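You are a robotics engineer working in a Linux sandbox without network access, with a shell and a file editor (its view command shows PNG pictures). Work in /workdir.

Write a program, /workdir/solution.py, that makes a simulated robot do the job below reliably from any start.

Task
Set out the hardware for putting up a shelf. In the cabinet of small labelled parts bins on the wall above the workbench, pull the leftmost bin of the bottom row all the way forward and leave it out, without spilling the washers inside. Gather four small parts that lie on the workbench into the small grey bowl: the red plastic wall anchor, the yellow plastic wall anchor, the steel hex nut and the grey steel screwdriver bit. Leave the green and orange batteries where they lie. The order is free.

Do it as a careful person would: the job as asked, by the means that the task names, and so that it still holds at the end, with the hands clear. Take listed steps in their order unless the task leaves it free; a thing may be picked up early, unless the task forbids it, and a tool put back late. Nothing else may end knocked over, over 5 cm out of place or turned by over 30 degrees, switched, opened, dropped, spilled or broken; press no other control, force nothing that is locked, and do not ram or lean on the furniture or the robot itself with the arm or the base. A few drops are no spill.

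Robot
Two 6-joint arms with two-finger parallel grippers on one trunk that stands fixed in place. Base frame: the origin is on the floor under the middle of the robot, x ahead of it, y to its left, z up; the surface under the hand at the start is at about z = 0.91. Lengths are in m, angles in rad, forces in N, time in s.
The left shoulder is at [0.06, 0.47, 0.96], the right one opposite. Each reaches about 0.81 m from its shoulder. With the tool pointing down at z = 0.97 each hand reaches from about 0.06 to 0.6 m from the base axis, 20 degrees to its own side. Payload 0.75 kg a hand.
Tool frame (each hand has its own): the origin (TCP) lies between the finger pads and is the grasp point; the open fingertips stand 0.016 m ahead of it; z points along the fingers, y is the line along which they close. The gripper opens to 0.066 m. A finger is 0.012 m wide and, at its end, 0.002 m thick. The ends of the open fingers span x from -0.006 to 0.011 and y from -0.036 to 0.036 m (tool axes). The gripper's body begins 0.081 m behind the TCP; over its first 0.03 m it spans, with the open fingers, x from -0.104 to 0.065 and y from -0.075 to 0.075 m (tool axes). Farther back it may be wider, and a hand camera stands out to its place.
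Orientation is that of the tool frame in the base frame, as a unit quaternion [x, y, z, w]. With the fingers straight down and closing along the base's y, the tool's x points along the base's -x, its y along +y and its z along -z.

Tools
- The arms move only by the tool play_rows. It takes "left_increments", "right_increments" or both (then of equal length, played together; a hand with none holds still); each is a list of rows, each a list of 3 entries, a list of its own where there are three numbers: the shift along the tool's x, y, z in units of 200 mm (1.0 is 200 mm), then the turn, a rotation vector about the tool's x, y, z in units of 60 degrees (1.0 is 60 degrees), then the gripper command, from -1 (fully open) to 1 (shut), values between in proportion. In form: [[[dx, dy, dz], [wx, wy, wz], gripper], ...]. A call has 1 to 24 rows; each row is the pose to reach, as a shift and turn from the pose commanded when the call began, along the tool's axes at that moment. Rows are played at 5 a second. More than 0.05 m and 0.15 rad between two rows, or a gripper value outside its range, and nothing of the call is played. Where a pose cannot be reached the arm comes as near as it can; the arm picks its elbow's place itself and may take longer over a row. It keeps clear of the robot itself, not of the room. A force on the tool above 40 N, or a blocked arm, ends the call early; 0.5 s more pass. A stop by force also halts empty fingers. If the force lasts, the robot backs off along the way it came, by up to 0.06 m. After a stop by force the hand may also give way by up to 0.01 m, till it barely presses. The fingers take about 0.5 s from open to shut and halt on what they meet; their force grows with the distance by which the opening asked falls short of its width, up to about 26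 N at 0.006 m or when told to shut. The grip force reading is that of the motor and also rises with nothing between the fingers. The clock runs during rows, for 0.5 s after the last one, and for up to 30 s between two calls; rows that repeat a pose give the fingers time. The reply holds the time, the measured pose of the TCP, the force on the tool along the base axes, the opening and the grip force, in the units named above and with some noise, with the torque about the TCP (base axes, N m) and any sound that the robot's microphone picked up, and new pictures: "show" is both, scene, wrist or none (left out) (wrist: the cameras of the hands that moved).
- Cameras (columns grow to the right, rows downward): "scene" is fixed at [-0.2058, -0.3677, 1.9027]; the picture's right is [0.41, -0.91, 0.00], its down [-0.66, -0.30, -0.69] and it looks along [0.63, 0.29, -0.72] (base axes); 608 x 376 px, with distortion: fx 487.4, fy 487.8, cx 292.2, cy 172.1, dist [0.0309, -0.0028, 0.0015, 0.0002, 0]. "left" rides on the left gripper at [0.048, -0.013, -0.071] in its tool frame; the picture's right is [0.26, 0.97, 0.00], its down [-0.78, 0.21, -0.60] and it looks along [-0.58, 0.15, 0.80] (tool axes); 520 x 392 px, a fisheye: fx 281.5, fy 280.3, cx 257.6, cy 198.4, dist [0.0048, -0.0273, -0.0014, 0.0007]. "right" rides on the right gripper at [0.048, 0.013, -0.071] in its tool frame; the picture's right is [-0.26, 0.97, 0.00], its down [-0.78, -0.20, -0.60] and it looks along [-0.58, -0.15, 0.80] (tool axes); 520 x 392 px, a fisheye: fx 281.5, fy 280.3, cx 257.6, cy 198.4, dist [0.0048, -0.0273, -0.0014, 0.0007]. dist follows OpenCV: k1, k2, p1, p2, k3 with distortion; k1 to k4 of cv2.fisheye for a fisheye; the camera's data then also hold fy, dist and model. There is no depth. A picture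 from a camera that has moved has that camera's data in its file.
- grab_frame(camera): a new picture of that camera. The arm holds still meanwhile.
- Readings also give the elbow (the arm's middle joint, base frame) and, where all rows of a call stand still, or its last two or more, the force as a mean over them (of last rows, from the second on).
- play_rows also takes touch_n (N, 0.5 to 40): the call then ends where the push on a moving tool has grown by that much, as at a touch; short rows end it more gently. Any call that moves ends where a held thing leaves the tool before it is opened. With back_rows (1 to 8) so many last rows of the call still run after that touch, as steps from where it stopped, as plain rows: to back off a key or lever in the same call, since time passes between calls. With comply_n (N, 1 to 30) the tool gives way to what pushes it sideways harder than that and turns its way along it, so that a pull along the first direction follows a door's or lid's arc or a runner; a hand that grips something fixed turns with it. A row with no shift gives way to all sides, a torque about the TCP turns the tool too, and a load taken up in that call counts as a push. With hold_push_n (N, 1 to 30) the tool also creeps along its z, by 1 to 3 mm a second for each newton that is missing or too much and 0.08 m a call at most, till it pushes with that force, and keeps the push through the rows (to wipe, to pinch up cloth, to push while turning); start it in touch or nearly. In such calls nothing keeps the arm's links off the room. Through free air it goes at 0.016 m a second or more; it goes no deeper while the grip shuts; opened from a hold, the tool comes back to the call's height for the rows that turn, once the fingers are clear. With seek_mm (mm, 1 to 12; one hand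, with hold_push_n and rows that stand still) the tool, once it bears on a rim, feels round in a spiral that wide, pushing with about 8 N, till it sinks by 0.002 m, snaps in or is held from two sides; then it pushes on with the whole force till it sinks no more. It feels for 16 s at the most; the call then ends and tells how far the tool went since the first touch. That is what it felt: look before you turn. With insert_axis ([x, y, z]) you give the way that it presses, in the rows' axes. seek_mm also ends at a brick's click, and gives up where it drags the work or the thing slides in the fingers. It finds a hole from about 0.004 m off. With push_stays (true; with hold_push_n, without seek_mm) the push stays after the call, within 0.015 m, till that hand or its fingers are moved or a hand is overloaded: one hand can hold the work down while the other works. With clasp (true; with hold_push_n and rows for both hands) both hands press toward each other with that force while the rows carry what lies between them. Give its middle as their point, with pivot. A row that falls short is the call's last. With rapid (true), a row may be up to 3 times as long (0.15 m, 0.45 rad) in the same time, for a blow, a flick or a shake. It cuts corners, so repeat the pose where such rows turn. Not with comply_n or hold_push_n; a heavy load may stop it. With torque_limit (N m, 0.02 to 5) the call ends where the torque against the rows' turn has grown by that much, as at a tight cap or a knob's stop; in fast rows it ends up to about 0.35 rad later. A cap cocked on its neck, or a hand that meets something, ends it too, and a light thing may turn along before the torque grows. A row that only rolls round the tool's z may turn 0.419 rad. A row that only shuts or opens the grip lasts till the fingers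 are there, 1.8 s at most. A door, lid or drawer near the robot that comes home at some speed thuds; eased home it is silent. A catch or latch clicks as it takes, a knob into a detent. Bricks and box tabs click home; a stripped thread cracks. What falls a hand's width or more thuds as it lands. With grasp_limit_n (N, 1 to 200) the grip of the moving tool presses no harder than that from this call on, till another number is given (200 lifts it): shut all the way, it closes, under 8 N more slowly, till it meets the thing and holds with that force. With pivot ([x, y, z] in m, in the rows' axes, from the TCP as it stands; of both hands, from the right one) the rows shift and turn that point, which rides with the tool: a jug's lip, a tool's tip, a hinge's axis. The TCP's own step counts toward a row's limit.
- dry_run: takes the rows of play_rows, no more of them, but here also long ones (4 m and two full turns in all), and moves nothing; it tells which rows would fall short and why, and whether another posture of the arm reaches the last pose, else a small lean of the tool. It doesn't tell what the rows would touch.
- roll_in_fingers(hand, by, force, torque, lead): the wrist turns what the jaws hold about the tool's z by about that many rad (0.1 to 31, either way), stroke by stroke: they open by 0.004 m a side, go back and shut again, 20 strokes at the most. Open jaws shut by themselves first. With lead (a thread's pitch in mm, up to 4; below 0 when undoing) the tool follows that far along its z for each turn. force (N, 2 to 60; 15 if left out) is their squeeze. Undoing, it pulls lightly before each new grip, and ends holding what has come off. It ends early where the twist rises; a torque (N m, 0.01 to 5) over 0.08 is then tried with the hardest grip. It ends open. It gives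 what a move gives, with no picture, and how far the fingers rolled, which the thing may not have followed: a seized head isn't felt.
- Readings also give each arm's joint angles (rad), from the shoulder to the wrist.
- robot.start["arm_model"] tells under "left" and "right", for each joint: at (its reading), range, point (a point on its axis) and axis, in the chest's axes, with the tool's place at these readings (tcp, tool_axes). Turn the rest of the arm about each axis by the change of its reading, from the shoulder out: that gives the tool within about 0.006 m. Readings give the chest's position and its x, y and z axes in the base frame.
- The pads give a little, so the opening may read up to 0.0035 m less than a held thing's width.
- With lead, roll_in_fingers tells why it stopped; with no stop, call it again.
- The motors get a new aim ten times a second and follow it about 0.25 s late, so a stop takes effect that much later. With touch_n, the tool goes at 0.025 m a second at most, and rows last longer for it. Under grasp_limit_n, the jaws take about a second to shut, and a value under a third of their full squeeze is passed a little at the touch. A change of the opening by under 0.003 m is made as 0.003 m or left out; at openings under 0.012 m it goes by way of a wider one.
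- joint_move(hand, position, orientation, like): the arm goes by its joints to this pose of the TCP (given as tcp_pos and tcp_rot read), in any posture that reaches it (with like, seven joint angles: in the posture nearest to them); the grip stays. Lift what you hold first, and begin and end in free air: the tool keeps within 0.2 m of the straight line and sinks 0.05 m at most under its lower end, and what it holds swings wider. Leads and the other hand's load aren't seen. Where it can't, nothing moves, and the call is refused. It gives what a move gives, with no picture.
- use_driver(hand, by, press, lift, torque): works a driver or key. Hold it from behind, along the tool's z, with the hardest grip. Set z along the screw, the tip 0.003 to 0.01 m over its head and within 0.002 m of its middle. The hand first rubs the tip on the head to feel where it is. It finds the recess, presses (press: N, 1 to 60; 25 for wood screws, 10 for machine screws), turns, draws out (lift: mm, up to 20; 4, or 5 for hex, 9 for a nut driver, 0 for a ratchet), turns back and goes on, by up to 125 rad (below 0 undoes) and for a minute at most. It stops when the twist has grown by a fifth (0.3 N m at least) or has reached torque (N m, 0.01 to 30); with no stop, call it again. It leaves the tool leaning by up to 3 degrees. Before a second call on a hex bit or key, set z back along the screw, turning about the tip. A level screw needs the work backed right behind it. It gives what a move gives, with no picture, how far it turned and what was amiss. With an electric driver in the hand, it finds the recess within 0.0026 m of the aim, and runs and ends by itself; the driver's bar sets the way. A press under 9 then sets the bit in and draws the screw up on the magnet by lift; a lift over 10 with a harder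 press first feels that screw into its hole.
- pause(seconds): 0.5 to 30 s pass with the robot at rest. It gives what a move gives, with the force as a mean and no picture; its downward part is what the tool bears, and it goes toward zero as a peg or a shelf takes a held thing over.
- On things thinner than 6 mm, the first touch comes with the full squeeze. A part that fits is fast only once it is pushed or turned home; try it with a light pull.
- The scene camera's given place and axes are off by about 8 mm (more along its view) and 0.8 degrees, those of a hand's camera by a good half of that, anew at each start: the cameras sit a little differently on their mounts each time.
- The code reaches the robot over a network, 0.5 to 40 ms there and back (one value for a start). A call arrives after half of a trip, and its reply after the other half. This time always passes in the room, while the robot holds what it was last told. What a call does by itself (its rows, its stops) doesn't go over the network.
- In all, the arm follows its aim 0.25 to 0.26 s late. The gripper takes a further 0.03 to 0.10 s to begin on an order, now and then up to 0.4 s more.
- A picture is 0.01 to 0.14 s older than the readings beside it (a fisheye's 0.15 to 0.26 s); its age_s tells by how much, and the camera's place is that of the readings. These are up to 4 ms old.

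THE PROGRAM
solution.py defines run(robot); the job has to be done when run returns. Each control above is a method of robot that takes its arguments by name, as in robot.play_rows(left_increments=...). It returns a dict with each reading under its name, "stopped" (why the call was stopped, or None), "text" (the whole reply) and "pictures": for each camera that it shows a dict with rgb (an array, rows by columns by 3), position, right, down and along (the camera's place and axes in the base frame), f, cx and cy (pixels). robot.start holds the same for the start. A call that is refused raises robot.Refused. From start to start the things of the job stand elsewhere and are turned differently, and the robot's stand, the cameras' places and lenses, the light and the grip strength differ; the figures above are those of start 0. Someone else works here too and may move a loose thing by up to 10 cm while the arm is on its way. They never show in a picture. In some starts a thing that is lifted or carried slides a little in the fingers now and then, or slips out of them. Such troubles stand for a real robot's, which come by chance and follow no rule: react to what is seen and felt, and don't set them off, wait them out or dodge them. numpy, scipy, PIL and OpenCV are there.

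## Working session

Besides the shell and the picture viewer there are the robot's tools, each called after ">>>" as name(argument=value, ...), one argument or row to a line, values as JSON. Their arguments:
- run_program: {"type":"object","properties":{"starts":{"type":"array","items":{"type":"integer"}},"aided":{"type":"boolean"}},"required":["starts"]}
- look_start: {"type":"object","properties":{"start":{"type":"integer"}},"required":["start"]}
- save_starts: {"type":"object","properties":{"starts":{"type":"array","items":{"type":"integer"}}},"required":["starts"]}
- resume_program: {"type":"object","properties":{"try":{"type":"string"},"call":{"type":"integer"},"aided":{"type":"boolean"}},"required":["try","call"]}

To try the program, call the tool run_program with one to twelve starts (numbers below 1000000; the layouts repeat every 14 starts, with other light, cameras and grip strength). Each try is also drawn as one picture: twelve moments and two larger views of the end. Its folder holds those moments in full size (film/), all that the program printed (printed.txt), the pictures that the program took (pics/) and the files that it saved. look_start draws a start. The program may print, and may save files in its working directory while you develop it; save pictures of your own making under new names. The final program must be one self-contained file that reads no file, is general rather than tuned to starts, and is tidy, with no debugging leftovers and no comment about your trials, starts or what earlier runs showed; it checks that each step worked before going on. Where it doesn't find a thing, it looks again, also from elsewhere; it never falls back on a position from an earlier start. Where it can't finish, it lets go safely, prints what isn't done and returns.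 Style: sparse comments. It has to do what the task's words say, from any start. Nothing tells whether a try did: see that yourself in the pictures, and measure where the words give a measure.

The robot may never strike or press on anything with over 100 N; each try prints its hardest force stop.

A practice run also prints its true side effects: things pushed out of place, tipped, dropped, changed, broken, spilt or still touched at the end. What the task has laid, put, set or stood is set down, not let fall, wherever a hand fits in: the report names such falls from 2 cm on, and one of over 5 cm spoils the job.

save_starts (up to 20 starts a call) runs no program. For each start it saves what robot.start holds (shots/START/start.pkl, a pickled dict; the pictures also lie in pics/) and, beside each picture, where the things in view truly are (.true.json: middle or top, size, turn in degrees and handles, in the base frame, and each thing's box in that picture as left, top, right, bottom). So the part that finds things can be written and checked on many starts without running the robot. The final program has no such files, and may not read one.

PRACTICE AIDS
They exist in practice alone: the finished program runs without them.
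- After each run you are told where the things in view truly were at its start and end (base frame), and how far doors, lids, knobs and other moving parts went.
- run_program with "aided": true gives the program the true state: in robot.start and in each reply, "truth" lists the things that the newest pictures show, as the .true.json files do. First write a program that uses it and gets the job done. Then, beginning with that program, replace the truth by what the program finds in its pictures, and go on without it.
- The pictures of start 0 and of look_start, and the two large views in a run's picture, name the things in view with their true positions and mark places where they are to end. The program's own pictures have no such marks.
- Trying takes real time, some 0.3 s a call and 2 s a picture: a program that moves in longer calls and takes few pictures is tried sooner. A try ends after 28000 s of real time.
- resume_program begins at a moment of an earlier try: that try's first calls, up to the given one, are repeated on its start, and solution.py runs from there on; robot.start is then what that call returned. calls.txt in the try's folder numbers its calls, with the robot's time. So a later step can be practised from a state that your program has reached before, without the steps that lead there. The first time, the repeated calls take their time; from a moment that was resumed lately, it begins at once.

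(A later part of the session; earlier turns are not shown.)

View /workdir/v/m0.png

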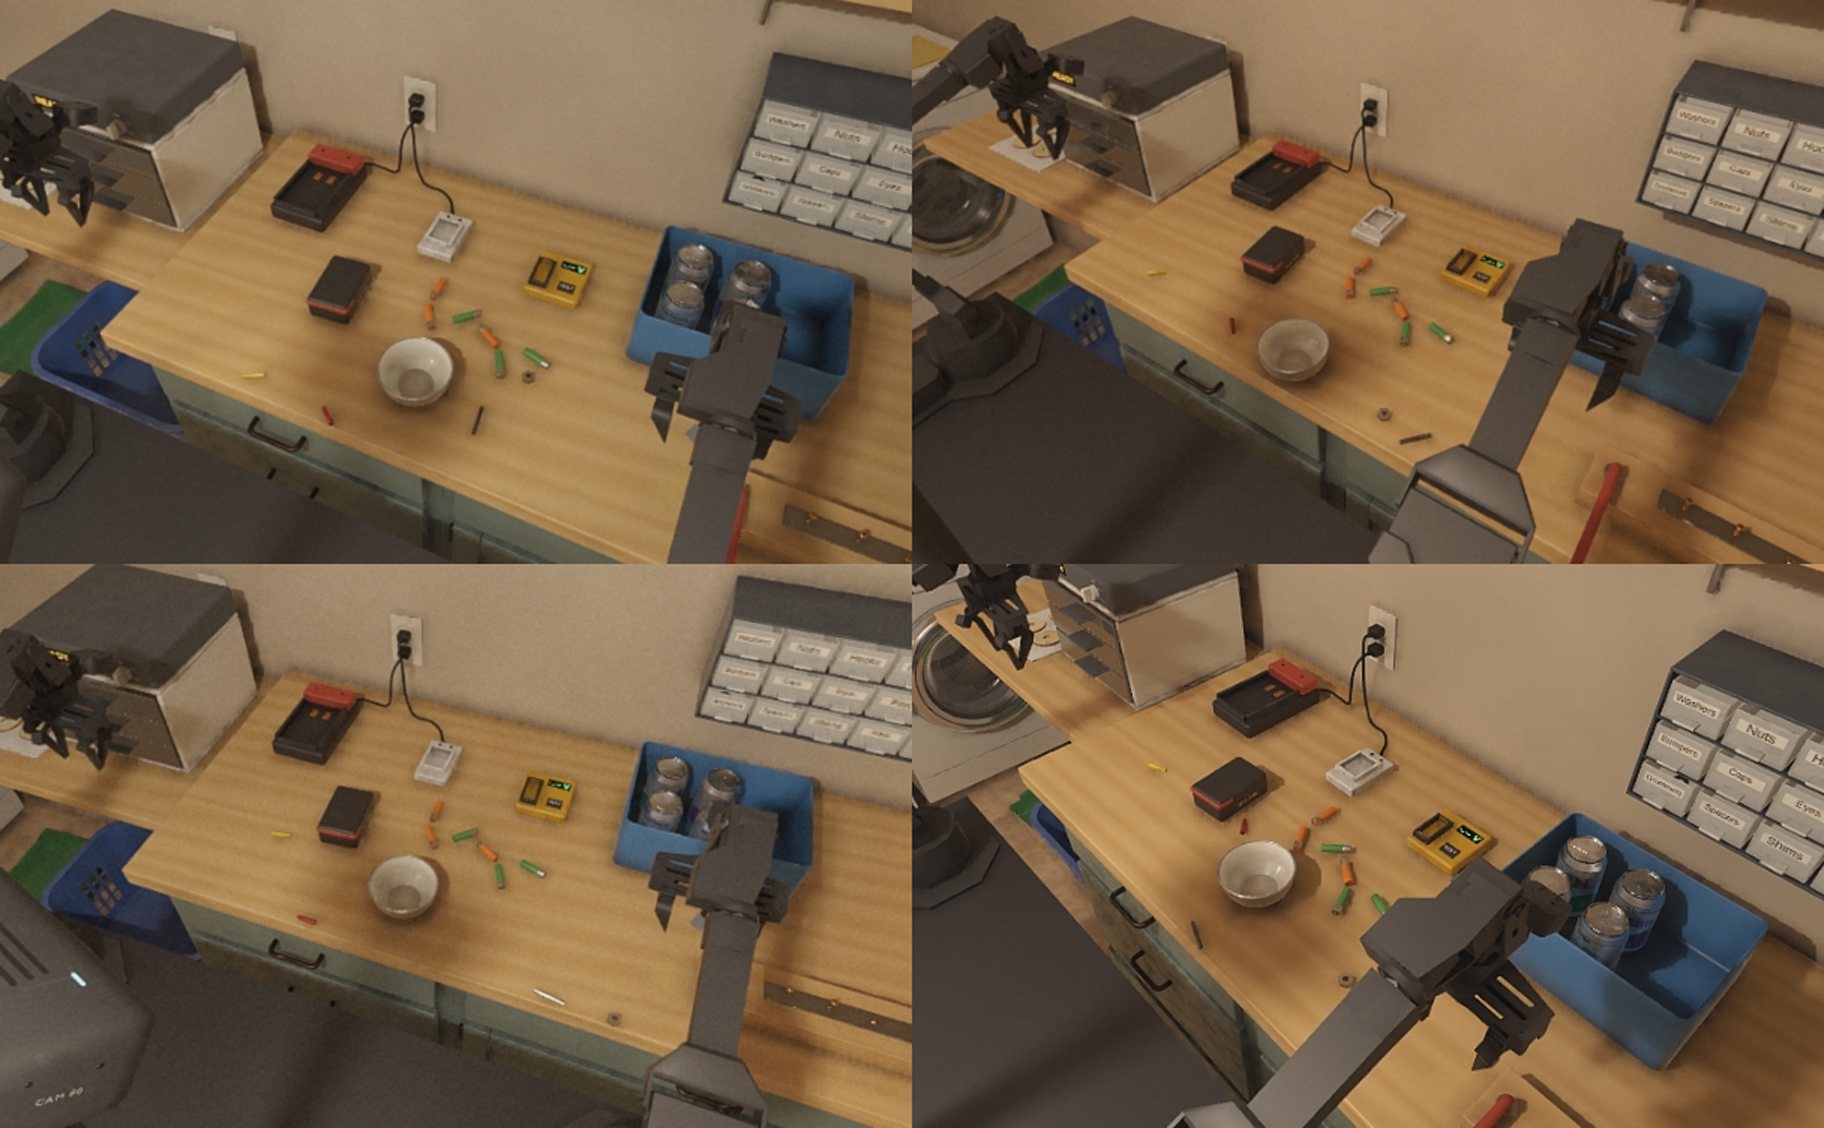

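View /workdir/v/m4.png

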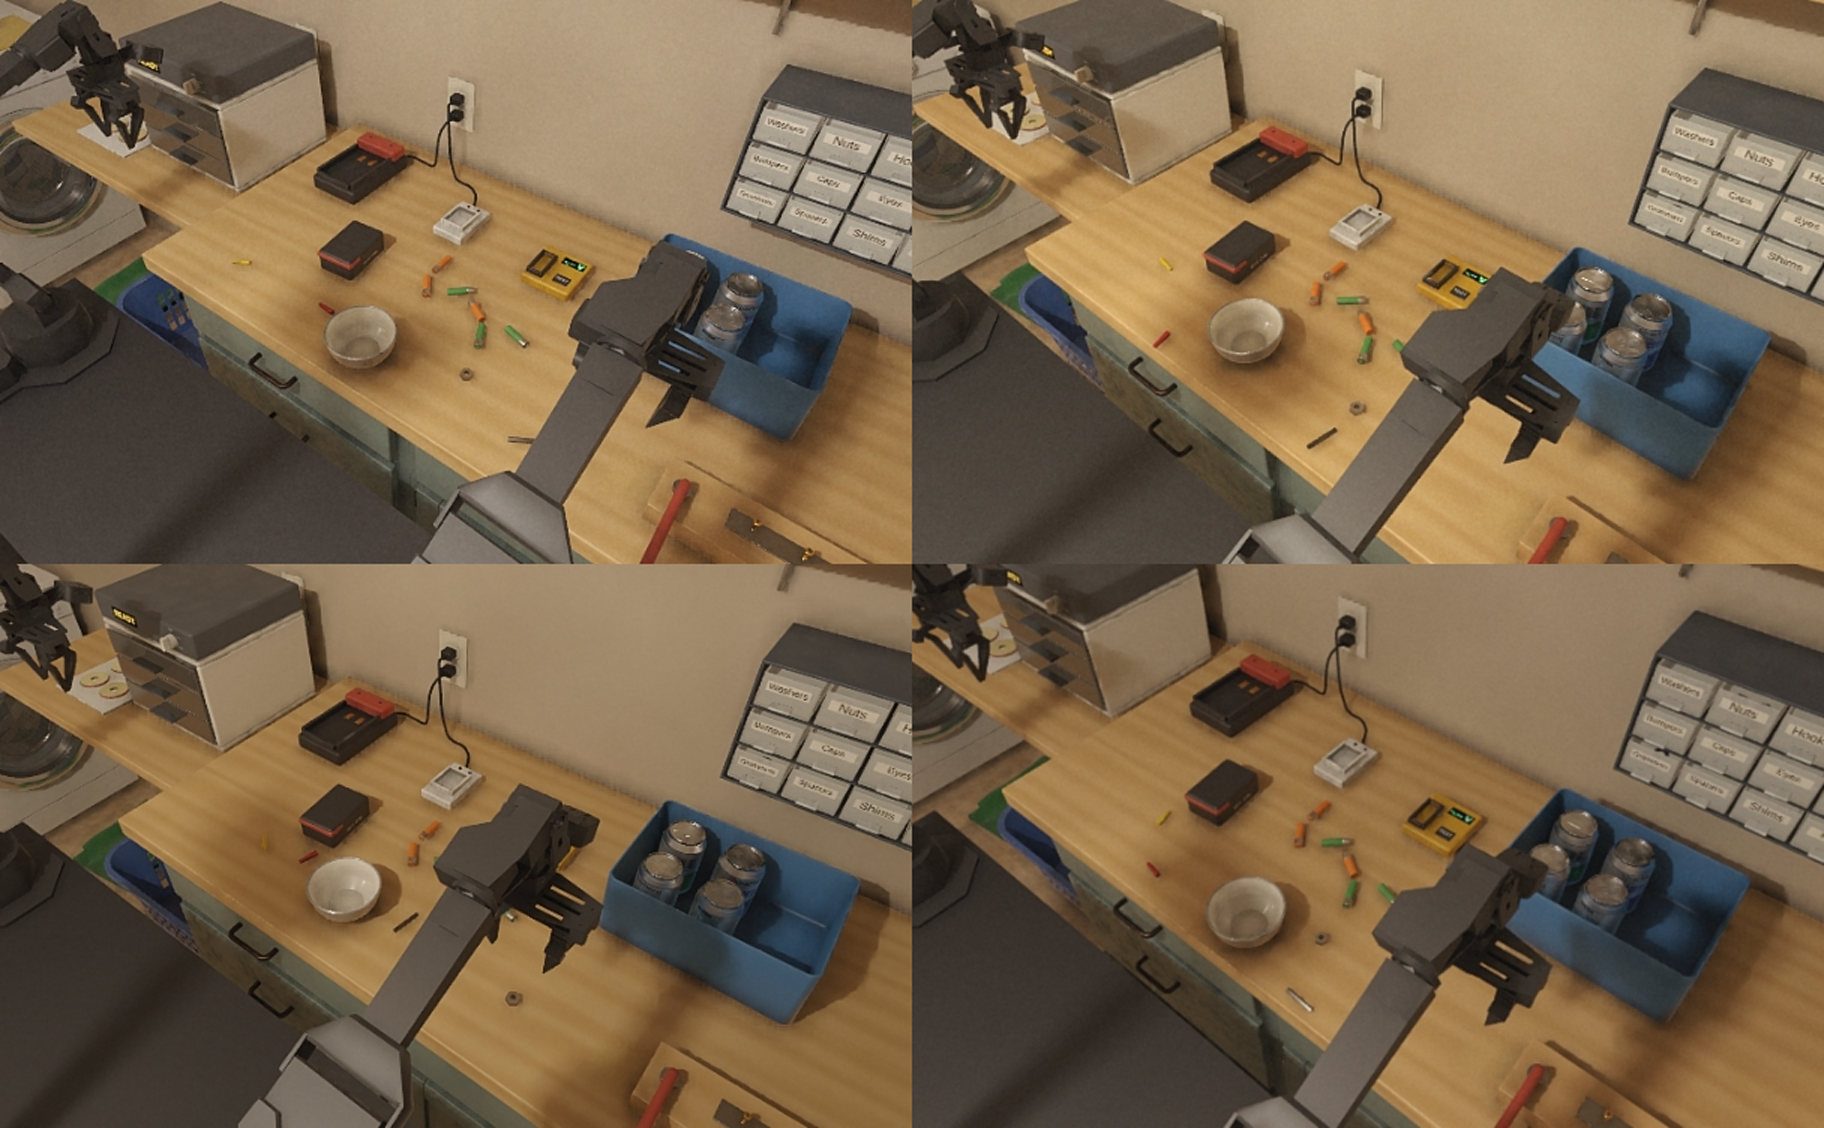

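View /workdir/v/m12.png

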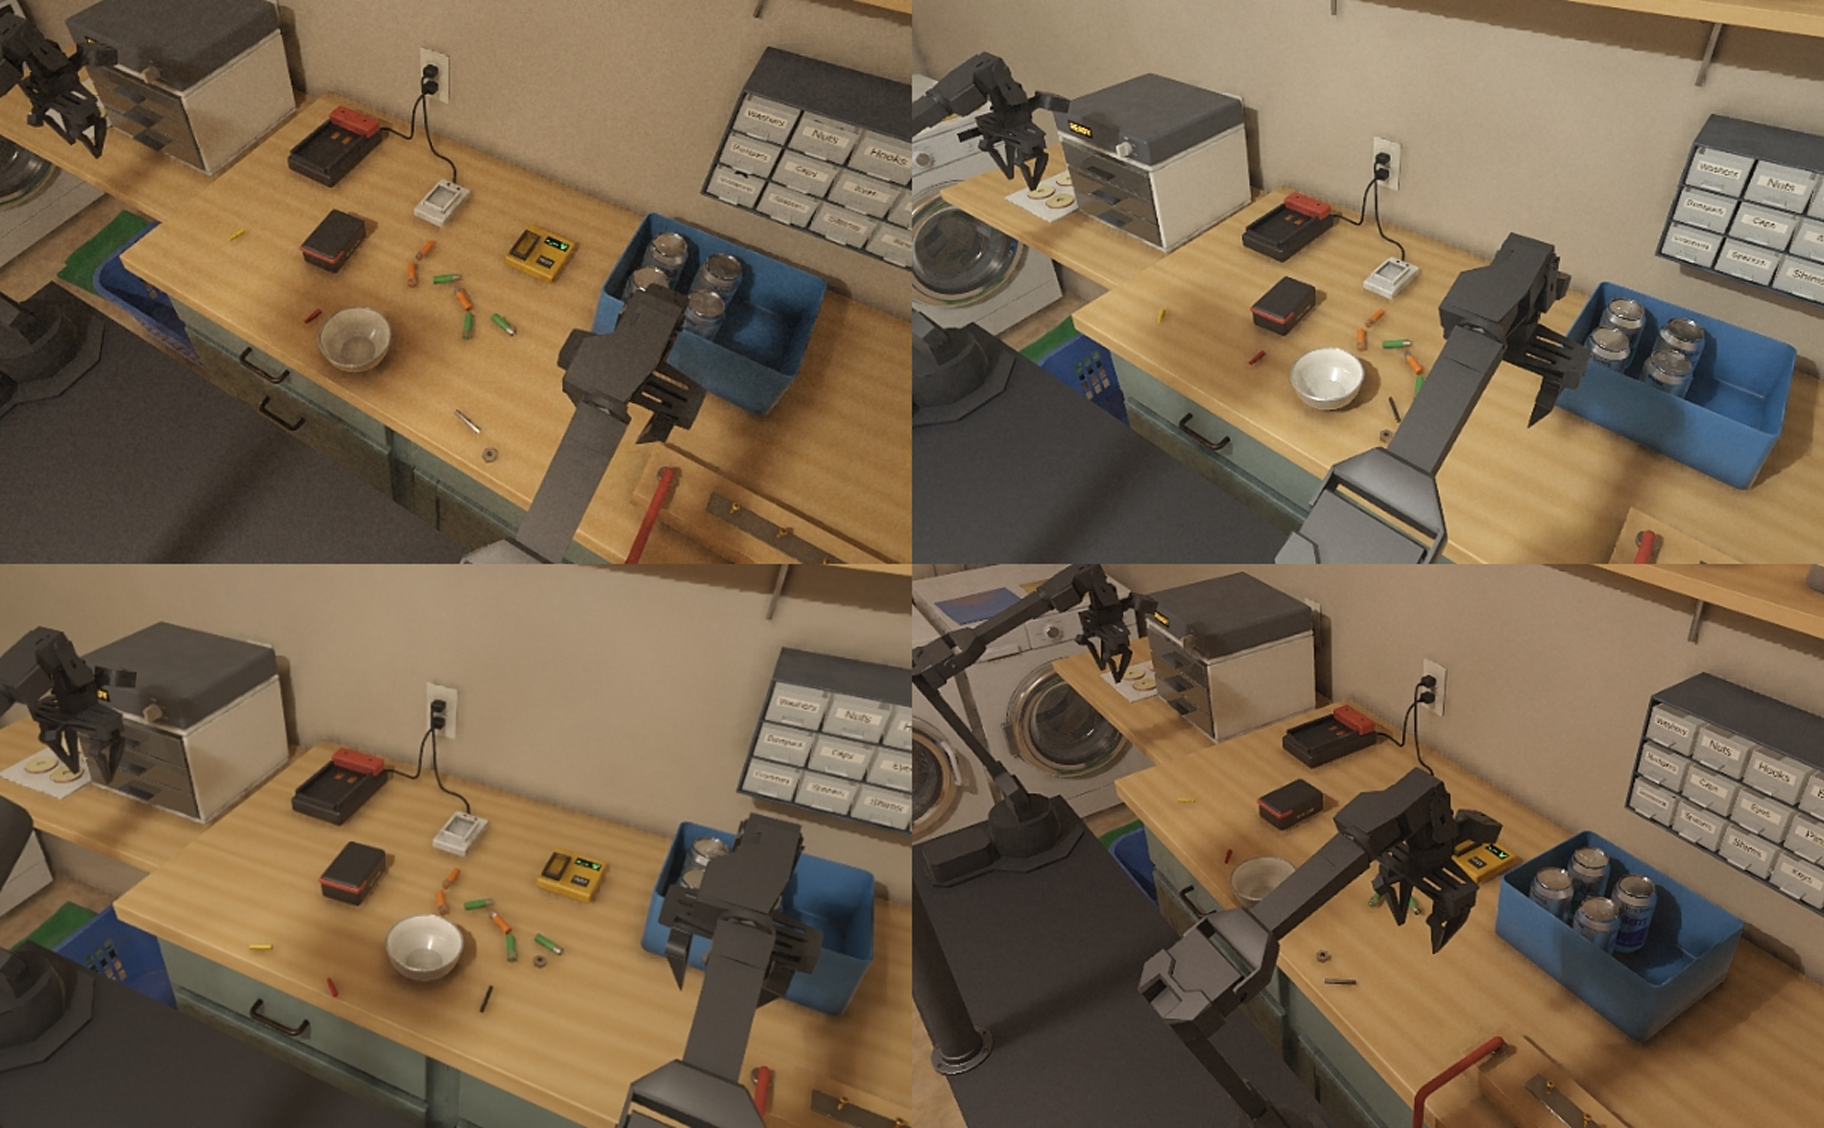

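```bash
cd /workdir; python3 -c "
import pickle,numpy as np
np.set_printoptions(precision=3,suppress=True,linewidth=200)
for s in range(20):
    d=pickle.load(open(f'shots/{s}/start.pkl','rb'))
    p=d['pictures']['scene']
    print(s,p['position'],p['along'],p['f'],p['rgb'].shape,d['left_tcp_pos'],d['right_tcp_pos'],d['right_tcp_rot'],d['chest position'], d['pictures']['right']['f'],d['pictures']['right']['rgb'].shape)
"
```

```text
0 [-0.206 -0.368  1.903] [ 0.629  0.285 -0.723] 487.4 (376, 608, 3) [0.3005, 0.4704, 1.1582] [0.3005, -0.4699, 1.1584] [-0.001, 1.0, 0.001, -0.003] [-0.0001, 0.0, 0.96] 281.5 (392, 520, 3)
1 [-0.235 -0.542  1.751] [ 0.634  0.432 -0.641] 441.7 (376, 608, 3) [0.3004, 0.4699, 1.1583] [0.3002, -0.4699, 1.1584] [0.001, 1.0, 0.001, -0.003] [-0.0001, -0.0, 0.96] 281.5 (392, 520, 3)
2 [-0.245 -0.317  1.9  ] [ 0.619  0.223 -0.753] 455.7 (376, 608, 3) [0.3007, 0.4703, 1.1581] [0.3005, -0.4698, 1.1585] [0.001, 1.0, 0.001, -0.003] [-0.0, 0.0001, 0.96] 281.5 (392, 520, 3)
3 [-0.034 -0.665  1.787] [ 0.498  0.521 -0.693] 495.2 (376, 608, 3) [0.3004, 0.4698, 1.1575] [0.3005, -0.4698, 1.158] [-0.001, 1.0, 0.001, -0.003] [0.0001, 0.0002, 0.9602] 281.5 (392, 520, 3)
4 [-0.181 -0.563  1.762] [ 0.605  0.443 -0.662] 438.8 (376, 608, 3) [0.3002, 0.4702, 1.1581] [0.3003, -0.4704, 1.1583] [0.002, 1.0, -0.001, -0.004] [0.0001, -0.0, 0.96] 281.5 (392, 520, 3)
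5 [-0.108 -0.64   1.78 ] [ 0.565  0.477 -0.673] 469.8 (376, 608, 3) [0.3007, 0.4701, 1.1579] [0.3004, -0.4705, 1.1584] [0.001, 1.0, -0.001, -0.002] [-0.0, 0.0001, 0.9599] 281.5 (392, 520, 3)
6 [-0.124 -0.676  1.784] [ 0.585  0.436 -0.684] 455.2 (376, 608, 3) [0.3002, 0.47, 1.1581] [0.3006, -0.4699, 1.1581] [0.001, 1.0, 0.0, -0.003] [-0.0, 0.0, 0.9599] 281.5 (392, 520, 3)
7 [-0.079 -0.621  1.84 ] [ 0.528  0.436 -0.728] 485.4 (376, 608, 3) [0.3003, 0.4703, 1.158] [0.3002, -0.4701, 1.1585] [0.002, 1.0, 0.0, -0.003] [0.0, 0.0001, 0.96] 281.5 (392, 520, 3)
8 [0.329 0.664 1.954] [ 0.051 -0.683 -0.728] 407.1 (376, 608, 3) [0.3003, 0.4703, 1.1579] [0.3004, -0.4702, 1.1585] [-0.002, 1.0, -0.001, -0.003] [-0.0, 0.0001, 0.9601] 281.5 (392, 520, 3)
9 [ 0.527 -0.604  2.021] [-0.06   0.482 -0.874] 376.6 (376, 608, 3) [0.3005, 0.4702, 1.1582] [0.3005, -0.4701, 1.158] [-0.002, 1.0, -0.001, -0.003] [-0.0001, -0.0001, 0.96] 281.5 (392, 520, 3)
10 [-0.233 -0.519  1.744] [ 0.66   0.428 -0.617] 447.2 (376, 608, 3) [0.3003, 0.4707, 1.1578] [0.3007, -0.4699, 1.1578] [-0.001, 1.0, 0.001, -0.004] [-0.0002, -0.0, 0.9601] 281.5 (392, 520, 3)
11 [-0.451 -0.62   2.048] [ 0.643  0.375 -0.668] 541.0 (376, 608, 3) [0.3006, 0.4701, 1.1578] [0.3008, -0.4705, 1.1581] [-0.001, 1.0, -0.002, -0.004] [-0.0, -0.0, 0.96] 281.5 (392, 520, 3)
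12 [-0.12  -0.498  1.877] [ 0.535  0.35  -0.769] 445.1 (376, 608, 3) [0.2999, 0.4703, 1.1578] [0.3009, -0.4698, 1.1579] [0.001, 1.0, 0.001, -0.004] [0.0, -0.0001, 0.9601] 281.5 (392, 520, 3)
13 [-0.233 -0.628  1.726] [ 0.669  0.451 -0.591] 432.2 (376, 608, 3) [0.3003, 0.4701, 1.1578] [0.3004, -0.4698, 1.1586] [0.001, 1.0, 0.0, -0.003] [0.0, 0.0001, 0.9599] 281.5 (392, 520, 3)
14 [-0.303 -0.433  1.765] [ 0.718  0.358 -0.597] 479.9 (376, 608, 3) [0.3007, 0.4704, 1.1583] [0.3005, -0.4697, 1.1583] [-0.001, 1.0, 0.001, -0.003] [-0.0001, -0.0001, 0.96] 281.5 (392, 520, 3)
15 [-0.223 -1.014  1.861] [ 0.493  0.638 -0.591] 541.0 (376, 608, 3) [0.3002, 0.4698, 1.1583] [0.3005, -0.4701, 1.1582] [0.001, 1.0, 0.001, -0.002] [-0.0, 0.0, 0.9598] 281.5 (392, 520, 3)
16 [-0.229 -0.358  1.897] [ 0.607  0.247 -0.755] 461.0 (376, 608, 3) [0.3006, 0.4703, 1.1582] [0.3005, -0.4699, 1.1584] [0.001, 1.0, 0.001, -0.003] [-0.0001, -0.0001, 0.96] 281.5 (392, 520, 3)
17 [ 0.152 -0.62   1.925] [ 0.353  0.508 -0.786] 485.0 (376, 608, 3) [0.3004, 0.4698, 1.1577] [0.3003, -0.4711, 1.1583] [0.001, 1.0, -0.001, -0.004] [-0.0001, 0.0001, 0.96] 281.5 (392, 520, 3)
18 [-0.14  -0.572  1.795] [ 0.566  0.438 -0.698] 434.5 (376, 608, 3) [0.3001, 0.4705, 1.1581] [0.3001, -0.4705, 1.1584] [0.002, 1.0, -0.001, -0.004] [-0.0001, -0.0001, 0.9601] 281.5 (392, 520, 3)
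19 [-0.185 -0.459  1.86 ] [ 0.609  0.33  -0.721] 486.8 (376, 608, 3) [0.3006, 0.4703, 1.1579] [0.3005, -0.4704, 1.1582] [0.001, 1.0, -0.001, -0.003] [0.0001, -0.0001, 0.96] 281.5 (392, 520, 3)
```

```bash
cd /workdir; python3 -c "
import cv2,numpy as np
ims=[cv2.imread(f'shots/{s}/pics/000_scene.png') for s in (8,9,11,17)]
m=np.vstack([np.hstack(ims[:2]),np.hstack(ims[2:])])
cv2.imwrite(f'v/a.png',cv2.resize(m,None,fx=1.3,fy=1.3,interpolation=cv2.INTER_CUBIC))
im=cv2.imread('shots/3/pics/000_scene.png')[40:220,460:608]
cv2.imwrite('v/b.png',cv2.resize(im,None,fx=5,fy=5,interpolation=cv2.INTER_CUBIC))
"
```

```text
(no output)
```

View /workdir/v/a.png

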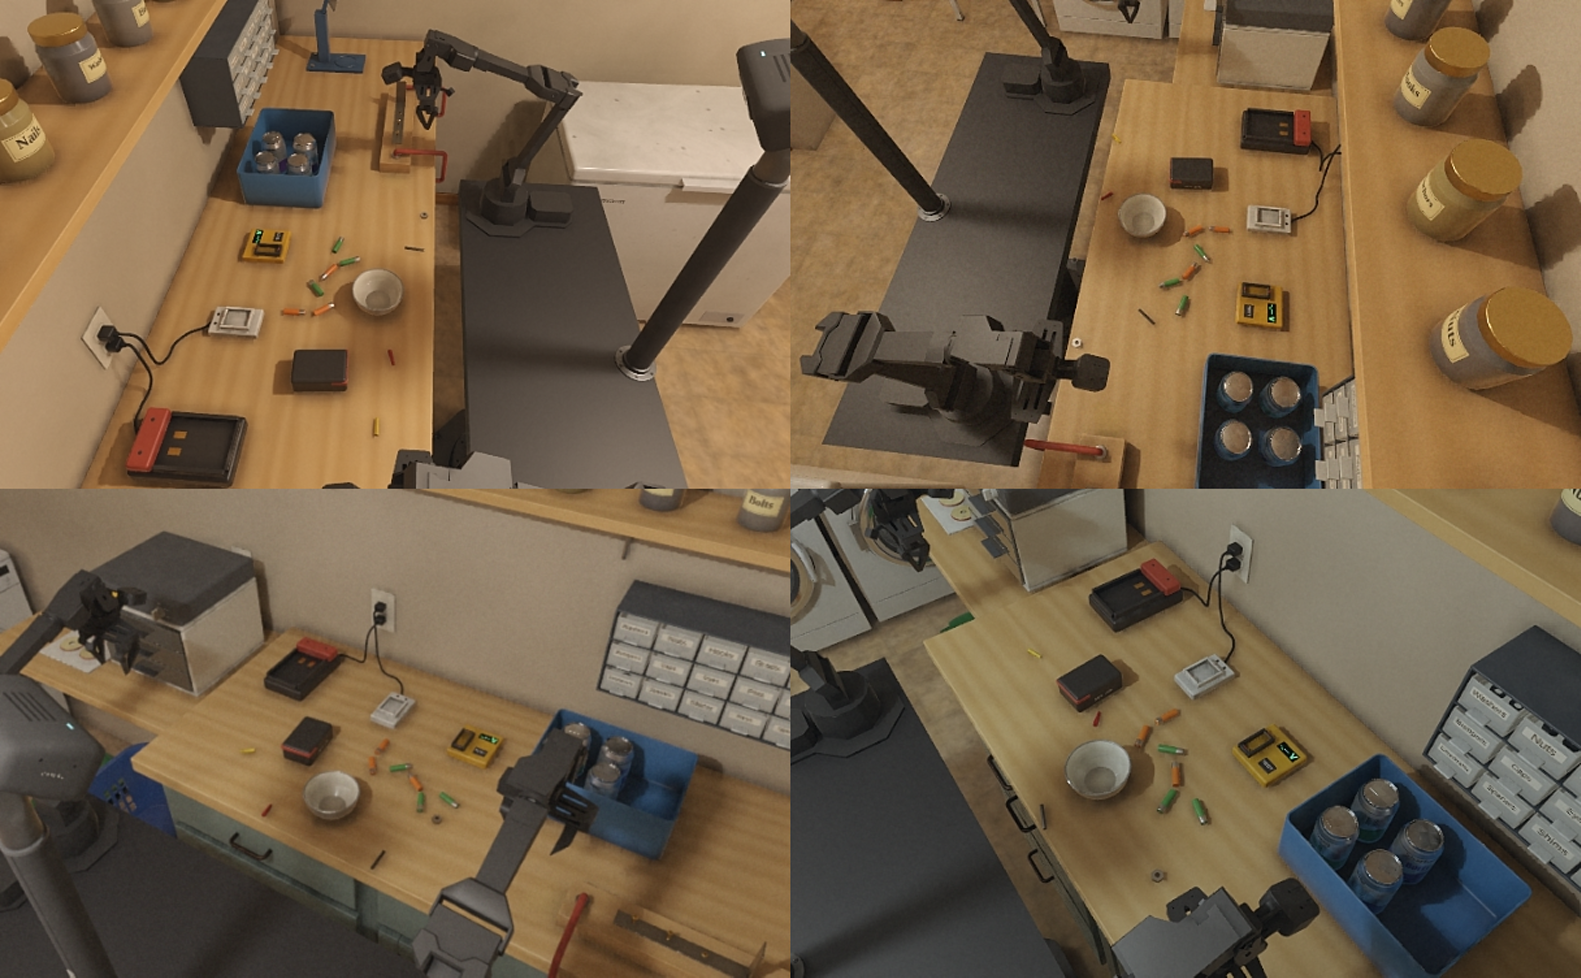

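View /workdir/v/b.png

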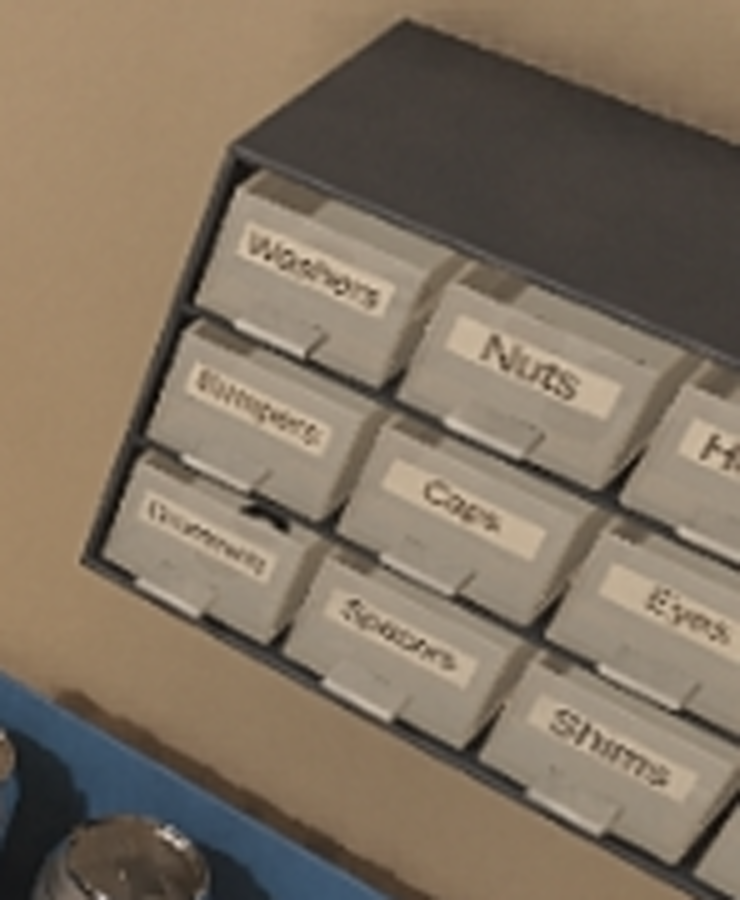

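```bash
cd /workdir; python3 -c "
import pickle,numpy as np
np.set_printoptions(precision=3,suppress=True,linewidth=200)
for s in range(20):
    d=pickle.load(open(f'shots/{s}/start.pkl','rb'))
    p=d['pictures']['right']
    print(s,p['position'],p['along'],p['f'],p['cx'],p['cy'],p['dist'],d['pictures']['scene']['model'],d['right_opening'])
"
mkdir -p dev; cat > dev/lib0.py <<'E'
import pickle
import numpy as np
import cv2
from scipy.spatial.transform import Rotation as Rot
np.set_printoptions(precision=4, suppress=True, linewidth=200)

SH = {'left': np.array([0.06, 0.47, 0.96]), 'right': np.array([0.06, -0.47, 0.96])}
DOWN = np.diag([-1.0, 1.0, -1.0])
def Rz(a): return Rot.from_rotvec([0, 0, a]).as_matrix()
def Ry(a): return Rot.from_rotvec([0, a, 0]).as_matrix()
def Rx(a): return Rot.from_rotvec([a, 0, 0]).as_matrix()
def ori(az, tilt, roll=0.0):
    return Rz(az) @ Ry(-tilt) @ DOWN @ Rz(roll)

class Bot:
    def __init__(s, robot):
        s.r = robot
        s.last = robot.start
        s.cmd = {h: s.pose(h) for h in SH}
        s.grip = {h: -1.0 for h in SH}
        s.log = []
    def pose(s, h):
        return np.array(s.last[h + '_tcp_pos']), Rot.from_quat(s.last[h + '_tcp_rot']).as_matrix()
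    def rep(s, h, tag=''):
        p, R = s.pose(h); c, C = s.cmd[h]
        print(tag, 't=%.1f' % s.last['time_s'], 'p', p, 'p-cmd', (p - c) * 1000, 'rot', np.degrees(Rot.from_matrix(R @ C.T).as_rotvec()).round(2),
              'F', s.last[h + '_contact_force'], 'op', s.last[h + '_opening'], s.last[h + '_grip_force'], 'q', s.last[h + '_joint angles'], s.last['stopped'])
    def move(s, h, p=None, R=None, grip=None, step=0.04, rstep=0.13, hold=0, **kw):
        p0, R0 = s.cmd[h]
        p = p0 if p is None else np.array(p, float)
        R = R0 if R is None else R
        if grip is not None: s.grip[h] = grip
        rv = Rot.from_matrix(R0.T @ R).as_rotvec()
        n = max(1, int(np.ceil(max(np.linalg.norm(p - p0) / step, np.linalg.norm(rv) / rstep))))
        poses = [(p0 + (p - p0) * k / n, R0 @ Rot.from_rotvec(rv * k / n).as_matrix()) for k in range(1, n + 1)]
        poses += [poses[-1]] * hold
        while poses:
            ch, poses = poses[:24], poses[24:]
            c, C = s.cmd[h]
            rows = [[(C.T @ (a - c) / 0.2).tolist(), (Rot.from_matrix(C.T @ A).as_rotvec() / (np.pi / 3)).tolist(), s.grip[h]] for a, A in ch]
            s.last = s.r.play_rows(**{h + '_increments': rows}, **kw)
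            s.cmd[h] = ch[-1]
            if s.last['stopped']:
                print('STOP', s.last['text'])
                s.rep(h, 'stopped')
                s.cmd[h] = s.pose(h)
                break
        return s.last
    def snap(s, cam, tag=''):
        r = s.r.grab_frame(camera=cam)
        s.log.append(dict(tag=tag, cam=cam, reply=r, last={k: v for k, v in s.last.items() if k != 'pictures'}))
        return r
    def save(s):
        pickle.dump(s.log, open('log.pkl', 'wb'))
E
cat > dev/e1.py <<'E'
def run(robot):
    b = Bot(robot)
    h = 'right'
    r = b.snap('right', 'start')
    print({k: v for k, v in r.items() if k != 'pictures'})
    b.move(h, [0.5, -0.474, 1.2], ori(0, np.radians(60)), hold=2); b.rep(h); b.snap(h)
    print(b.last['text'])
    b.move(h, [0.65, -0.474, 1.18], ori(0, np.radians(60)), hold=2); b.rep(h); b.snap(h)
    b.move(h, [0.72, -0.474, 1.16], ori(0, np.radians(60)), hold=2); b.rep(h); b.snap(h)
    b.move(h, [0.70, -0.474, 1.142], ori(0, np.radians(90)), hold=2); b.rep(h); b.snap(h); b.snap('scene')
    b.move(h, [0.70, -0.474, 1.142], ori(0, np.radians(85), np.pi/2), hold=2); b.rep(h); b.snap(h)
    b.move(h, [0.725, -0.474, 1.142], ori(0, np.radians(85), np.pi/2), hold=2); b.rep(h); b.snap(h); b.snap('scene')
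    b.move(h, grip=1, hold=4); b.rep(h); b.snap(h)
    b.move(h, grip=0, hold=4); b.rep(h); b.snap(h)
    b.move(h, [0.6, -0.474, 1.2], ori(0, np.radians(60)), hold=2, grip=-1); b.rep(h)
    b.move(h, [0.36, -0.25, 1.1], ori(0.6, 0), hold=2); b.rep(h); b.snap(h)
    b.move(h, [0.362, -0.185, 1.02], ori(0.6, 0), hold=2); b.rep(h); b.snap(h)
    b.move(h, [0.362, -0.2, 1.0], ori(0.0, 0), hold=2); b.rep(h); b.snap(h); b.snap('scene')
    b.save()
E
cat dev/lib0.py dev/e1.py > solution.py
```

```text
0 [ 0.253 -0.457  1.23 ] [ 0.573 -0.151 -0.806] 281.5 257.6 198.4 [ 0.005 -0.027 -0.001  0.001] radial 0.066
1 [ 0.253 -0.457  1.229] [ 0.572 -0.153 -0.806] 281.5 257.6 198.4 [ 0.005 -0.027 -0.001  0.001] radial 0.0659
2 [ 0.254 -0.457  1.23 ] [ 0.572 -0.153 -0.806] 281.5 257.6 198.4 [ 0.005 -0.027 -0.001  0.001] radial 0.066
3 [ 0.253 -0.457  1.23 ] [ 0.57  -0.151 -0.808] 281.5 257.6 198.4 [ 0.005 -0.027 -0.001  0.001] radial 0.0659
4 [ 0.254 -0.458  1.23 ] [ 0.571 -0.155 -0.806] 281.5 257.6 198.4 [ 0.005 -0.027 -0.001  0.001] radial 0.066
5 [ 0.254 -0.457  1.23 ] [ 0.572 -0.155 -0.805] 281.5 257.6 198.4 [ 0.005 -0.027 -0.001  0.001] radial 0.0659
6 [ 0.254 -0.456  1.229] [ 0.57  -0.152 -0.807] 281.5 257.6 198.4 [ 0.005 -0.027 -0.001  0.001] radial 0.066
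7 [ 0.253 -0.458  1.229] [ 0.571 -0.154 -0.806] 281.5 257.6 198.4 [ 0.005 -0.027 -0.001  0.001] radial 0.066
8 [ 0.253 -0.458  1.23 ] [ 0.573 -0.153 -0.805] 281.5 257.6 198.4 [ 0.005 -0.027 -0.001  0.001] radial 0.066
9 [ 0.253 -0.458  1.229] [ 0.571 -0.152 -0.807] 281.5 257.6 198.4 [ 0.005 -0.027 -0.001  0.001] radial 0.0659
10 [ 0.253 -0.458  1.229] [ 0.571 -0.152 -0.807] 281.5 257.6 198.4 [ 0.005 -0.027 -0.001  0.001] radial 0.0659
11 [ 0.254 -0.458  1.229] [ 0.573 -0.153 -0.805] 281.5 257.6 198.4 [ 0.005 -0.027 -0.001  0.001] radial 0.066
12 [ 0.252 -0.457  1.229] [ 0.571 -0.151 -0.807] 281.5 257.6 198.4 [ 0.005 -0.027 -0.001  0.001] radial 0.066
13 [ 0.252 -0.456  1.229] [ 0.572 -0.154 -0.806] 281.5 257.6 198.4 [ 0.005 -0.027 -0.001  0.001] radial 0.066
14 [ 0.254 -0.458  1.229] [ 0.573 -0.152 -0.806] 281.5 257.6 198.4 [ 0.005 -0.027 -0.001  0.001] radial 0.066
15 [ 0.252 -0.458  1.229] [ 0.572 -0.152 -0.806] 281.5 257.6 198.4 [ 0.005 -0.027 -0.001  0.001] radial 0.066
16 [ 0.254 -0.456  1.23 ] [ 0.571 -0.154 -0.806] 281.5 257.6 198.4 [ 0.005 -0.027 -0.001  0.001] radial 0.066
17 [ 0.253 -0.459  1.229] [ 0.57  -0.154 -0.807] 281.5 257.6 198.4 [ 0.005 -0.027 -0.001  0.001] radial 0.066
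18 [ 0.252 -0.457  1.229] [ 0.571 -0.156 -0.806] 281.5 257.6 198.4 [ 0.005 -0.027 -0.001  0.001] radial 0.0659
19 [ 0.254 -0.458  1.229] [ 0.572 -0.155 -0.805] 281.5 257.6 198.4 [ 0.005 -0.027 -0.001  0.001] radial 0.066
```

>>> run_program(
  starts=[0],
  aided=true,
)

```text
start 0: the program ran to its end; ended at 27 s after 27 calls; force stops 0; side effects: none; picture: runs/002_start0/film.png
truly, at the start (base frame, m): grommets drawer middle [0.826, -0.474, 1.146], slid to 0.0 (shut 0.0, open 0.09); wall anchor middle [0.274, 0.031, 0.914], turned 142.0 degrees; small bowl middle [0.381, -0.07, 0.937], turned -175.0 degrees; wall anchor middle [0.291, 0.177, 0.914], turned -153.0 degrees; hex nut middle [0.469, -0.23, 0.914], turned -4.0 degrees; driver bit middle [0.362, -0.185, 0.914], turned -83.0 degrees; dehydrator dial middle [0.528, 0.58, 1.12], turned to 0.0 degrees (shut 0.0, open 120.0); middle bracket screw head middle [0.38, -0.71, 0.97], turned to 0.0 degrees (shut 0.0, open 360.0); empty can middle [0.635, -0.51, 0.975], turned 30.0 degrees; empty can middle [0.635, -0.42, 0.975], turned -110.0 degrees; AA battery middle [0.508, -0.231, 0.917], turned -16.0 degrees; AA battery middle [0.471, -0.18, 0.917], turned -66.0 degrees; top drying tray middle [0.642, 0.68, 1.029], slid to 0.0 (shut 0.0, open 0.2); recycling crate middle [0.68, -0.51, 0.97], turned -90.0 degrees; middle drying tray middle [0.642, 0.68, 0.967], slid to 0.0 (shut 0.0, open 0.2)
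truly, at the end (base frame, m): grommets drawer middle [0.826, -0.474, 1.146], slid to 0.0 (shut 0.0, open 0.09); wall anchor middle [0.274, 0.031, 0.914], turned 142.0 degrees; small bowl middle [0.381, -0.07, 0.937], turned -175.0 degrees; wall anchor middle [0.291, 0.177, 0.914], turned -153.0 degrees; hex nut middle [0.469, -0.23, 0.914], turned -4.0 degrees; driver bit middle [0.362, -0.185, 0.914], turned -83.0 degrees; AA battery middle [0.471, -0.18, 0.917], turned -66.0 degrees; AA battery middle [0.508, -0.231, 0.917], turned -16.0 degrees; AA battery middle [0.519, -0.141, 0.917], turned 147.0 degrees; dehydrator dial middle [0.528, 0.58, 1.12], turned to 0.0 degrees (shut 0.0, open 120.0); AA battery middle [0.543, -0.092, 0.917], turned 43.0 degrees; AA battery middle [0.514, -0.033, 0.917], turned -55.0 degrees; AA battery middle [0.58, -0.02, 0.917], turned -90.0 degrees; test key middle [0.662, -0.232, 0.933], slid to -0.0 (shut 0.0, open 0.002); battery tester middle [0.688, -0.21, 0.927], turned -90.0 degrees; empty can middle [0.635, -0.42, 0.975], turned -110.0 degrees
truly, parts that move: grommets drawer slides from 0 (shut) to 90 (open) mm: 0 at the start, 0 to 0 on the way, 0 at the end; dehydrator dial turns from 0 (shut) to 120 (open) degrees: 0 at the start, 0 to 0 on the way, 0 at the end; middle bracket screw head turns from 0 (shut) to 360 (open) degrees: 0 at the start, 0 to 0 on the way, 0 at the end; top drying tray slides from 0 (shut) to 200 (open) mm: 0 at the start, 0 to 0 on the way, 0 at the end; middle drying tray slides from 0 (shut) to 200 (open) mm: 0 at the start, 0 to 0 on the way, 0 at the end; bumpers drawer slides from 0 (shut) to 90 (open) mm: 0 at the start, 0 to 0 on the way, 0 at the end; washers drawer slides from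 0 (shut) to 90 (open) mm: 0 at the start, 0 to 0 on the way, 0 at the end; caps drawer slides from 0 (shut) to 90 (open) mm: 0 at the start, 0 to 0 on the way, 0 at the end
02, -0.337, 0.0, 1.585, 0.002, 1.901, -0.003]
left_elbow: [0.0169, 0.4701, 1.263]
right_tcp_pos: [0.4962, -0.4728, 1.2039]
right_tcp_rot: [-0.001, 0.864, -0.001, 0.503]
right_contact_force: [0.4, 0.7, 8.4]
right_mean force: [0.51, 0.85, 7.36]
right_ft_torque: [0.01, 0.48, 0.0]
right_opening: 0.066
right_grip_force: 0.1
right_joint angles: [-0.01, -0.309, 0.0, 1.751, 0.016, 0.648, -0.021]
right_elbow: [0.0251, -0.4699, 1.2641]
right joints allow a turn about the tool's z of: [2.967, -2.967]
chest position: [-0.0001, 0.0, 0.96]
chest axes: [[1.0, 0.0, 0.0], [0.0, 1.0, 0.0], [0.0, 0.0, 1.0]]
 t=4.6 p [ 0.6475 -0.4759  1.178 ] p-cmd [-2.5 -1.9 -2. ] rot [-0.2   0.25 -0.11] F [-19.4, -1.2, -11.7] op 0.066 0.1 q [-0.014, 0.197, 0.0, 1.251, 0.016, 0.653, -0.023] None
 t=6.0 p [ 0.7203 -0.4766  1.1599] p-cmd [ 0.3 -2.6 -0.1] rot [-0.16  0.41  0.04] F [-27.2, -0.1, -13.0] op 0.066 0.1 q [-0.012, 0.497, 0.0, 0.852, 0.014, 0.754, -0.021] None
 t=7.6 p [ 0.7131 -0.4751  1.1245] p-cmd [ 13.1  -1.1 -17.5] rot [-0.   11.77 -0.16] F [22.8, -4.7, 1.5] op 0.066 0.1 q [-0.01, 0.365, 0.0, 1.389, 0.298, 0.023, -0.3] None
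 t=11.2 p [ 0.711  -0.4721  1.1279] p-cmd [ 11.    1.9 -14.1] rot [ 0.17 11.15  0.05] F [5.4, 1.1, -2.2] op 0.066 0.1 q [-0.005, 0.36, 0.0, 1.332, 0.033, 0.161, 1.538] None
 t=12.4 p [ 0.7308 -0.4726  1.1407] p-cmd [ 5.8  1.4 -1.3] rot [ 0.11  9.48 -0.12] F [-21.8, -0.6, -7.1] op 0.066 0.1 q [-0.005, 0.426, 0.0, 1.206, 0.017, 0.194, 1.555] None
 t=14.4 p [ 0.7311 -0.4726  1.1409] p-cmd [ 6.1  1.4 -1.1] rot [ 0.11  9.48 -0.12] F [-17.3, -0.3, -5.3] op 0.0 21.1 q [-0.005, 0.426, 0.0, 1.204, 0.016, 0.195, 1.555] None
 t=16.6 p [ 0.7311 -0.4725  1.141 ] p-cmd [ 6.1  1.5 -1. ] rot [ 0.22  9.48 -0.24] F [-4.5, 1.6, -2.9] op 0.033 0.1 q [-0.005, 0.426, 0.0, 1.203, 0.019, 0.195, 1.553] None
 t=20.2 p [ 0.6243 -0.4752  1.1978] p-cmd [24.3 -1.2 -2.2] rot [ 0.27 11.33 -0.24] F [-0.7, -0.7, -9.5] op 0.066 0.1 q [-0.012, 0.241, 0.0, 1.016, 0.01, 1.04, -0.007] None
 t=23.1 p [ 0.3661 -0.2492  1.1601] p-cmd [ 6.1  0.8 60.1] rot [-0.53  9.08 -0.2 ] F [-17.3, -11.7, -17.4] op 0.066 0.0 q [0.583, 0.241, 0.0, 0.918, 0.093, 2.119, 0.028] None
 t=24.7 p [ 0.3552 -0.1856  1.0825] p-cmd [-6.8 -0.6 62.5] rot [-0.39  8.64 -0.09] F [3.4, 1.9, 8.5] op 0.066 0.1 q [0.721, 0.267, 0.0, 1.148, 0.098, 1.845, 0.143] None
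 t=26.7 p [ 0.3517 -0.1971  1.0501] p-cmd [-10.3   2.9  50.1] rot [-1.49 10.33 -0.11] F [16.1, 14.1, 6.7] op 0.066 0.1 q [0.703, 0.243, 0.0, 1.297, 0.098, 1.758, 0.716] None
```

```bash
cd /workdir; ls runs/002_start0 runs/002_start0/pics; cat runs/002_start0/calls.txt | cut -c1-200; head -c 2500 runs/002_start0/printed.txt
cat > mont.py <<'E'
import cv2,sys,numpy as np
out,cols,sc=sys.argv[1],int(sys.argv[2]),float(sys.argv[3])
ims=[]
for f in sys.argv[4:]:
    im=cv2.imread(f); im=cv2.resize(im,None,fx=sc,fy=sc,interpolation=cv2.INTER_CUBIC if sc>1 else cv2.INTER_AREA)
    cv2.putText(im,'/'.join(f.split('/')[-3::2]).replace('.png',''),(40,16),0,0.5,(0,255,255),1); ims.append(im)
H=max(i.shape[0] for i in ims);W=max(i.shape[1] for i in ims)
M=np.zeros((H*((len(ims)+cols-1)//cols),W*cols,3),np.uint8)
for k,i in enumerate(ims): M[k//cols*H:k//cols*H+i.shape[0],k%cols*W:k%cols*W+i.shape[1]]=i
cv2.imwrite(out,M)
E
python3 mont.py v/a.png 3 1.1 $(ls runs/002_start0/pics/*right.png | tail -n +3| head -9)
```

```text
runs/002_start0:
calls.txt
film
film.png
log.pkl
pics
printed.txt
solution.py

runs/002_start0/pics:
000_left.json
000_left.png
000_right.json
000_right.png
000_scene.json
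000_scene.png
001_right.json
001_right.png
003_right.json
003_right.png
005_right.json
005_right.png
008_right.json
008_right.png
010_right.json
010_right.png
011_scene.json
011_scene.png
013_right.json
013_right.png
015_right.json
015_right.png
016_scene.json
016_scene.png
018_right.json
018_right.png
020_right.json
020_right.png
024_right.json
024_right.png
026_right.json
026_right.png
029_right.json
029_right.png
030_scene.json
030_scene.png
1 0.1 s grab_frame
2 2.8 s play_rows
3 2.9 s grab_frame
4 4.6 s play_rows
5 4.6 s grab_frame
6 6.0 s play_rows
7 6.0 s grab_frame
8 7.6 s play_rows
9 7.6 s grab_frame
10 7.7 s grab_frame
11 11.2 s play_rows
12 11.2 s grab_frame
13 12.4 s play_rows
14 12.4 s grab_frame
15 12.5 s grab_frame
16 14.4 s play_rows
17 14.4 s grab_frame
18 16.6 s play_rows
19 16.6 s grab_frame
20 20.2 s play_rows
21 23.1 s play_rows
22 23.2 s grab_frame
23 24.7 s play_rows
24 24.8 s grab_frame
25 26.7 s play_rows
26 26.7 s grab_frame
27 26.8 s grab_frame
{'stopped': None, 'text': 'taken', 'taken': '', 'truth': [{'name': 'grommets drawer', 'centre': [0.826, -0.474, 1.146], 'handles': [[0.757, -0.474, 1.142]], 'moves': 'slides', 'axis': [-1.0, 0.0, 0.0], 'now': 0.0, 'shut_open': [0.0, 0.09]}, {'name': 'wall anchor', 'centre': [0.274, 0.031, 0.914], 'size': [0.009, 0.035, 0.01], 'yaw': 142.0, 'tilt': 2, 'foot_top_z': [0.909, 0.92]}, {'name': 'small bowl', 'centre': [0.381, -0.07, 0.937], 'size': [0.12, 0.12, 0.053], 'yaw': -175.0, 'tilt': 0, 'foot_top_z': [0.91, 0.963]}, {'name': 'wall anchor', 'centre': [0.291, 0.177, 0.914], 'size': [0.009, 0.035, 0.01], 'yaw': -153.0, 'tilt': 2, 'foot_top_z': [0.909, 0.92]}, {'name': 'hex nut', 'centre': [0.469, -0.23, 0.914], 'size': [0.022, 0.019, 0.008], 'yaw': -4.0, 'tilt': 0, 'foot_top_z': [0.91, 0.918]}, {'name': 'driver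 bit', 'centre': [0.362, -0.185, 0.914], 'size': [0.006, 0.05, 0.007], 'yaw': -83.0, 'tilt': 0, 'foot_top_z': [0.91, 0.917]}, {'name': 'dehydrator dial', 'centre': [0.528, 0.58, 1.12], 'handles': [[0.52, 0.58, 1.12]], 'moves': 'turns', 'axis': [1.0, 0.0, 0.0], 'pivot': [0.54, 0.58, 1.12], 'now': 0.0, 'shut_open': [0.0, 120.0]}, {'name': 'middle bracket screw head', 'centre': [0.38, -0.71, 0.97], 'moves': 'turns', 'axis': [0.0, 0.0, -1.0], 'pivot': [0.38, -0.71, 0.972], 'now': 0.0, 'shut_open': [0.0, 360.0]}, {'name': 'empty can', 'centre': [0.635, -0.51, 0.975], 'size': [0.066, 0.066, 0.122], 'yaw': 30.0, 'tilt': 0, 'foot_top_z': [0.914, 1.036]}, {'name': 'empty can', 'centre': [0.635, -0.42, 0.975], 'size': [0.066, 0.066, 0.122], 'yaw': -110.0, 'tilt': 0, 'foot_top_z': [0.914, 1.036]}, {'name': 'AA battery', 'centre': [0.508, -0.231, 0.917], 'size': [0.015, 0.05, 0.013], 'yaw': -16.0, 'tilt': 0, 'foot_top_z': [0.91, 0.923]}, {'name': 'AA battery', 'centre': [0.471, -0.18, 0.917], 'size': [0.015, 0.05, 0.013], 'yaw': -66.0, 'tilt': 0, 'foot_top_z': [0.91, 0.923]}, {'name': 'top drying tray', 'centre': [0.642, 0.68, 1.029], 'handles': [[0.52, 0.68, 1.037]], 'moves': 'slides', 'axis': [-1.0, 0.0, 0.0], 'now': 0.0, 'shut_open': [0.0, 0.2]}, {'name': 'recycling crate', 'centre': [0.68, -0.51, 0.97], 'size': [0.3, 0.22, 0.12], 'yaw': -90.0, 'tilt': 0, 'foot_top_z': [0.91, 1.03]}, {'name': 'middle drying tray', 'centre': [0.642, 0.68, 0.967], 'handles': [[0.52, 0.68, 0.975]], 'moves': 'slides', 'axis': [-1.0, 0.0, 0.0], 'now': 0.0, 'shut_open': [0.0, 0.2]}]}
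 t=2.8 p [ 0.4962 -0.4728  1.2039] p-cmd [-3.8  1.2  3.9] rot [-0.16 -0.41  0.04] F [0.4, 0.7, 8.4] 
```

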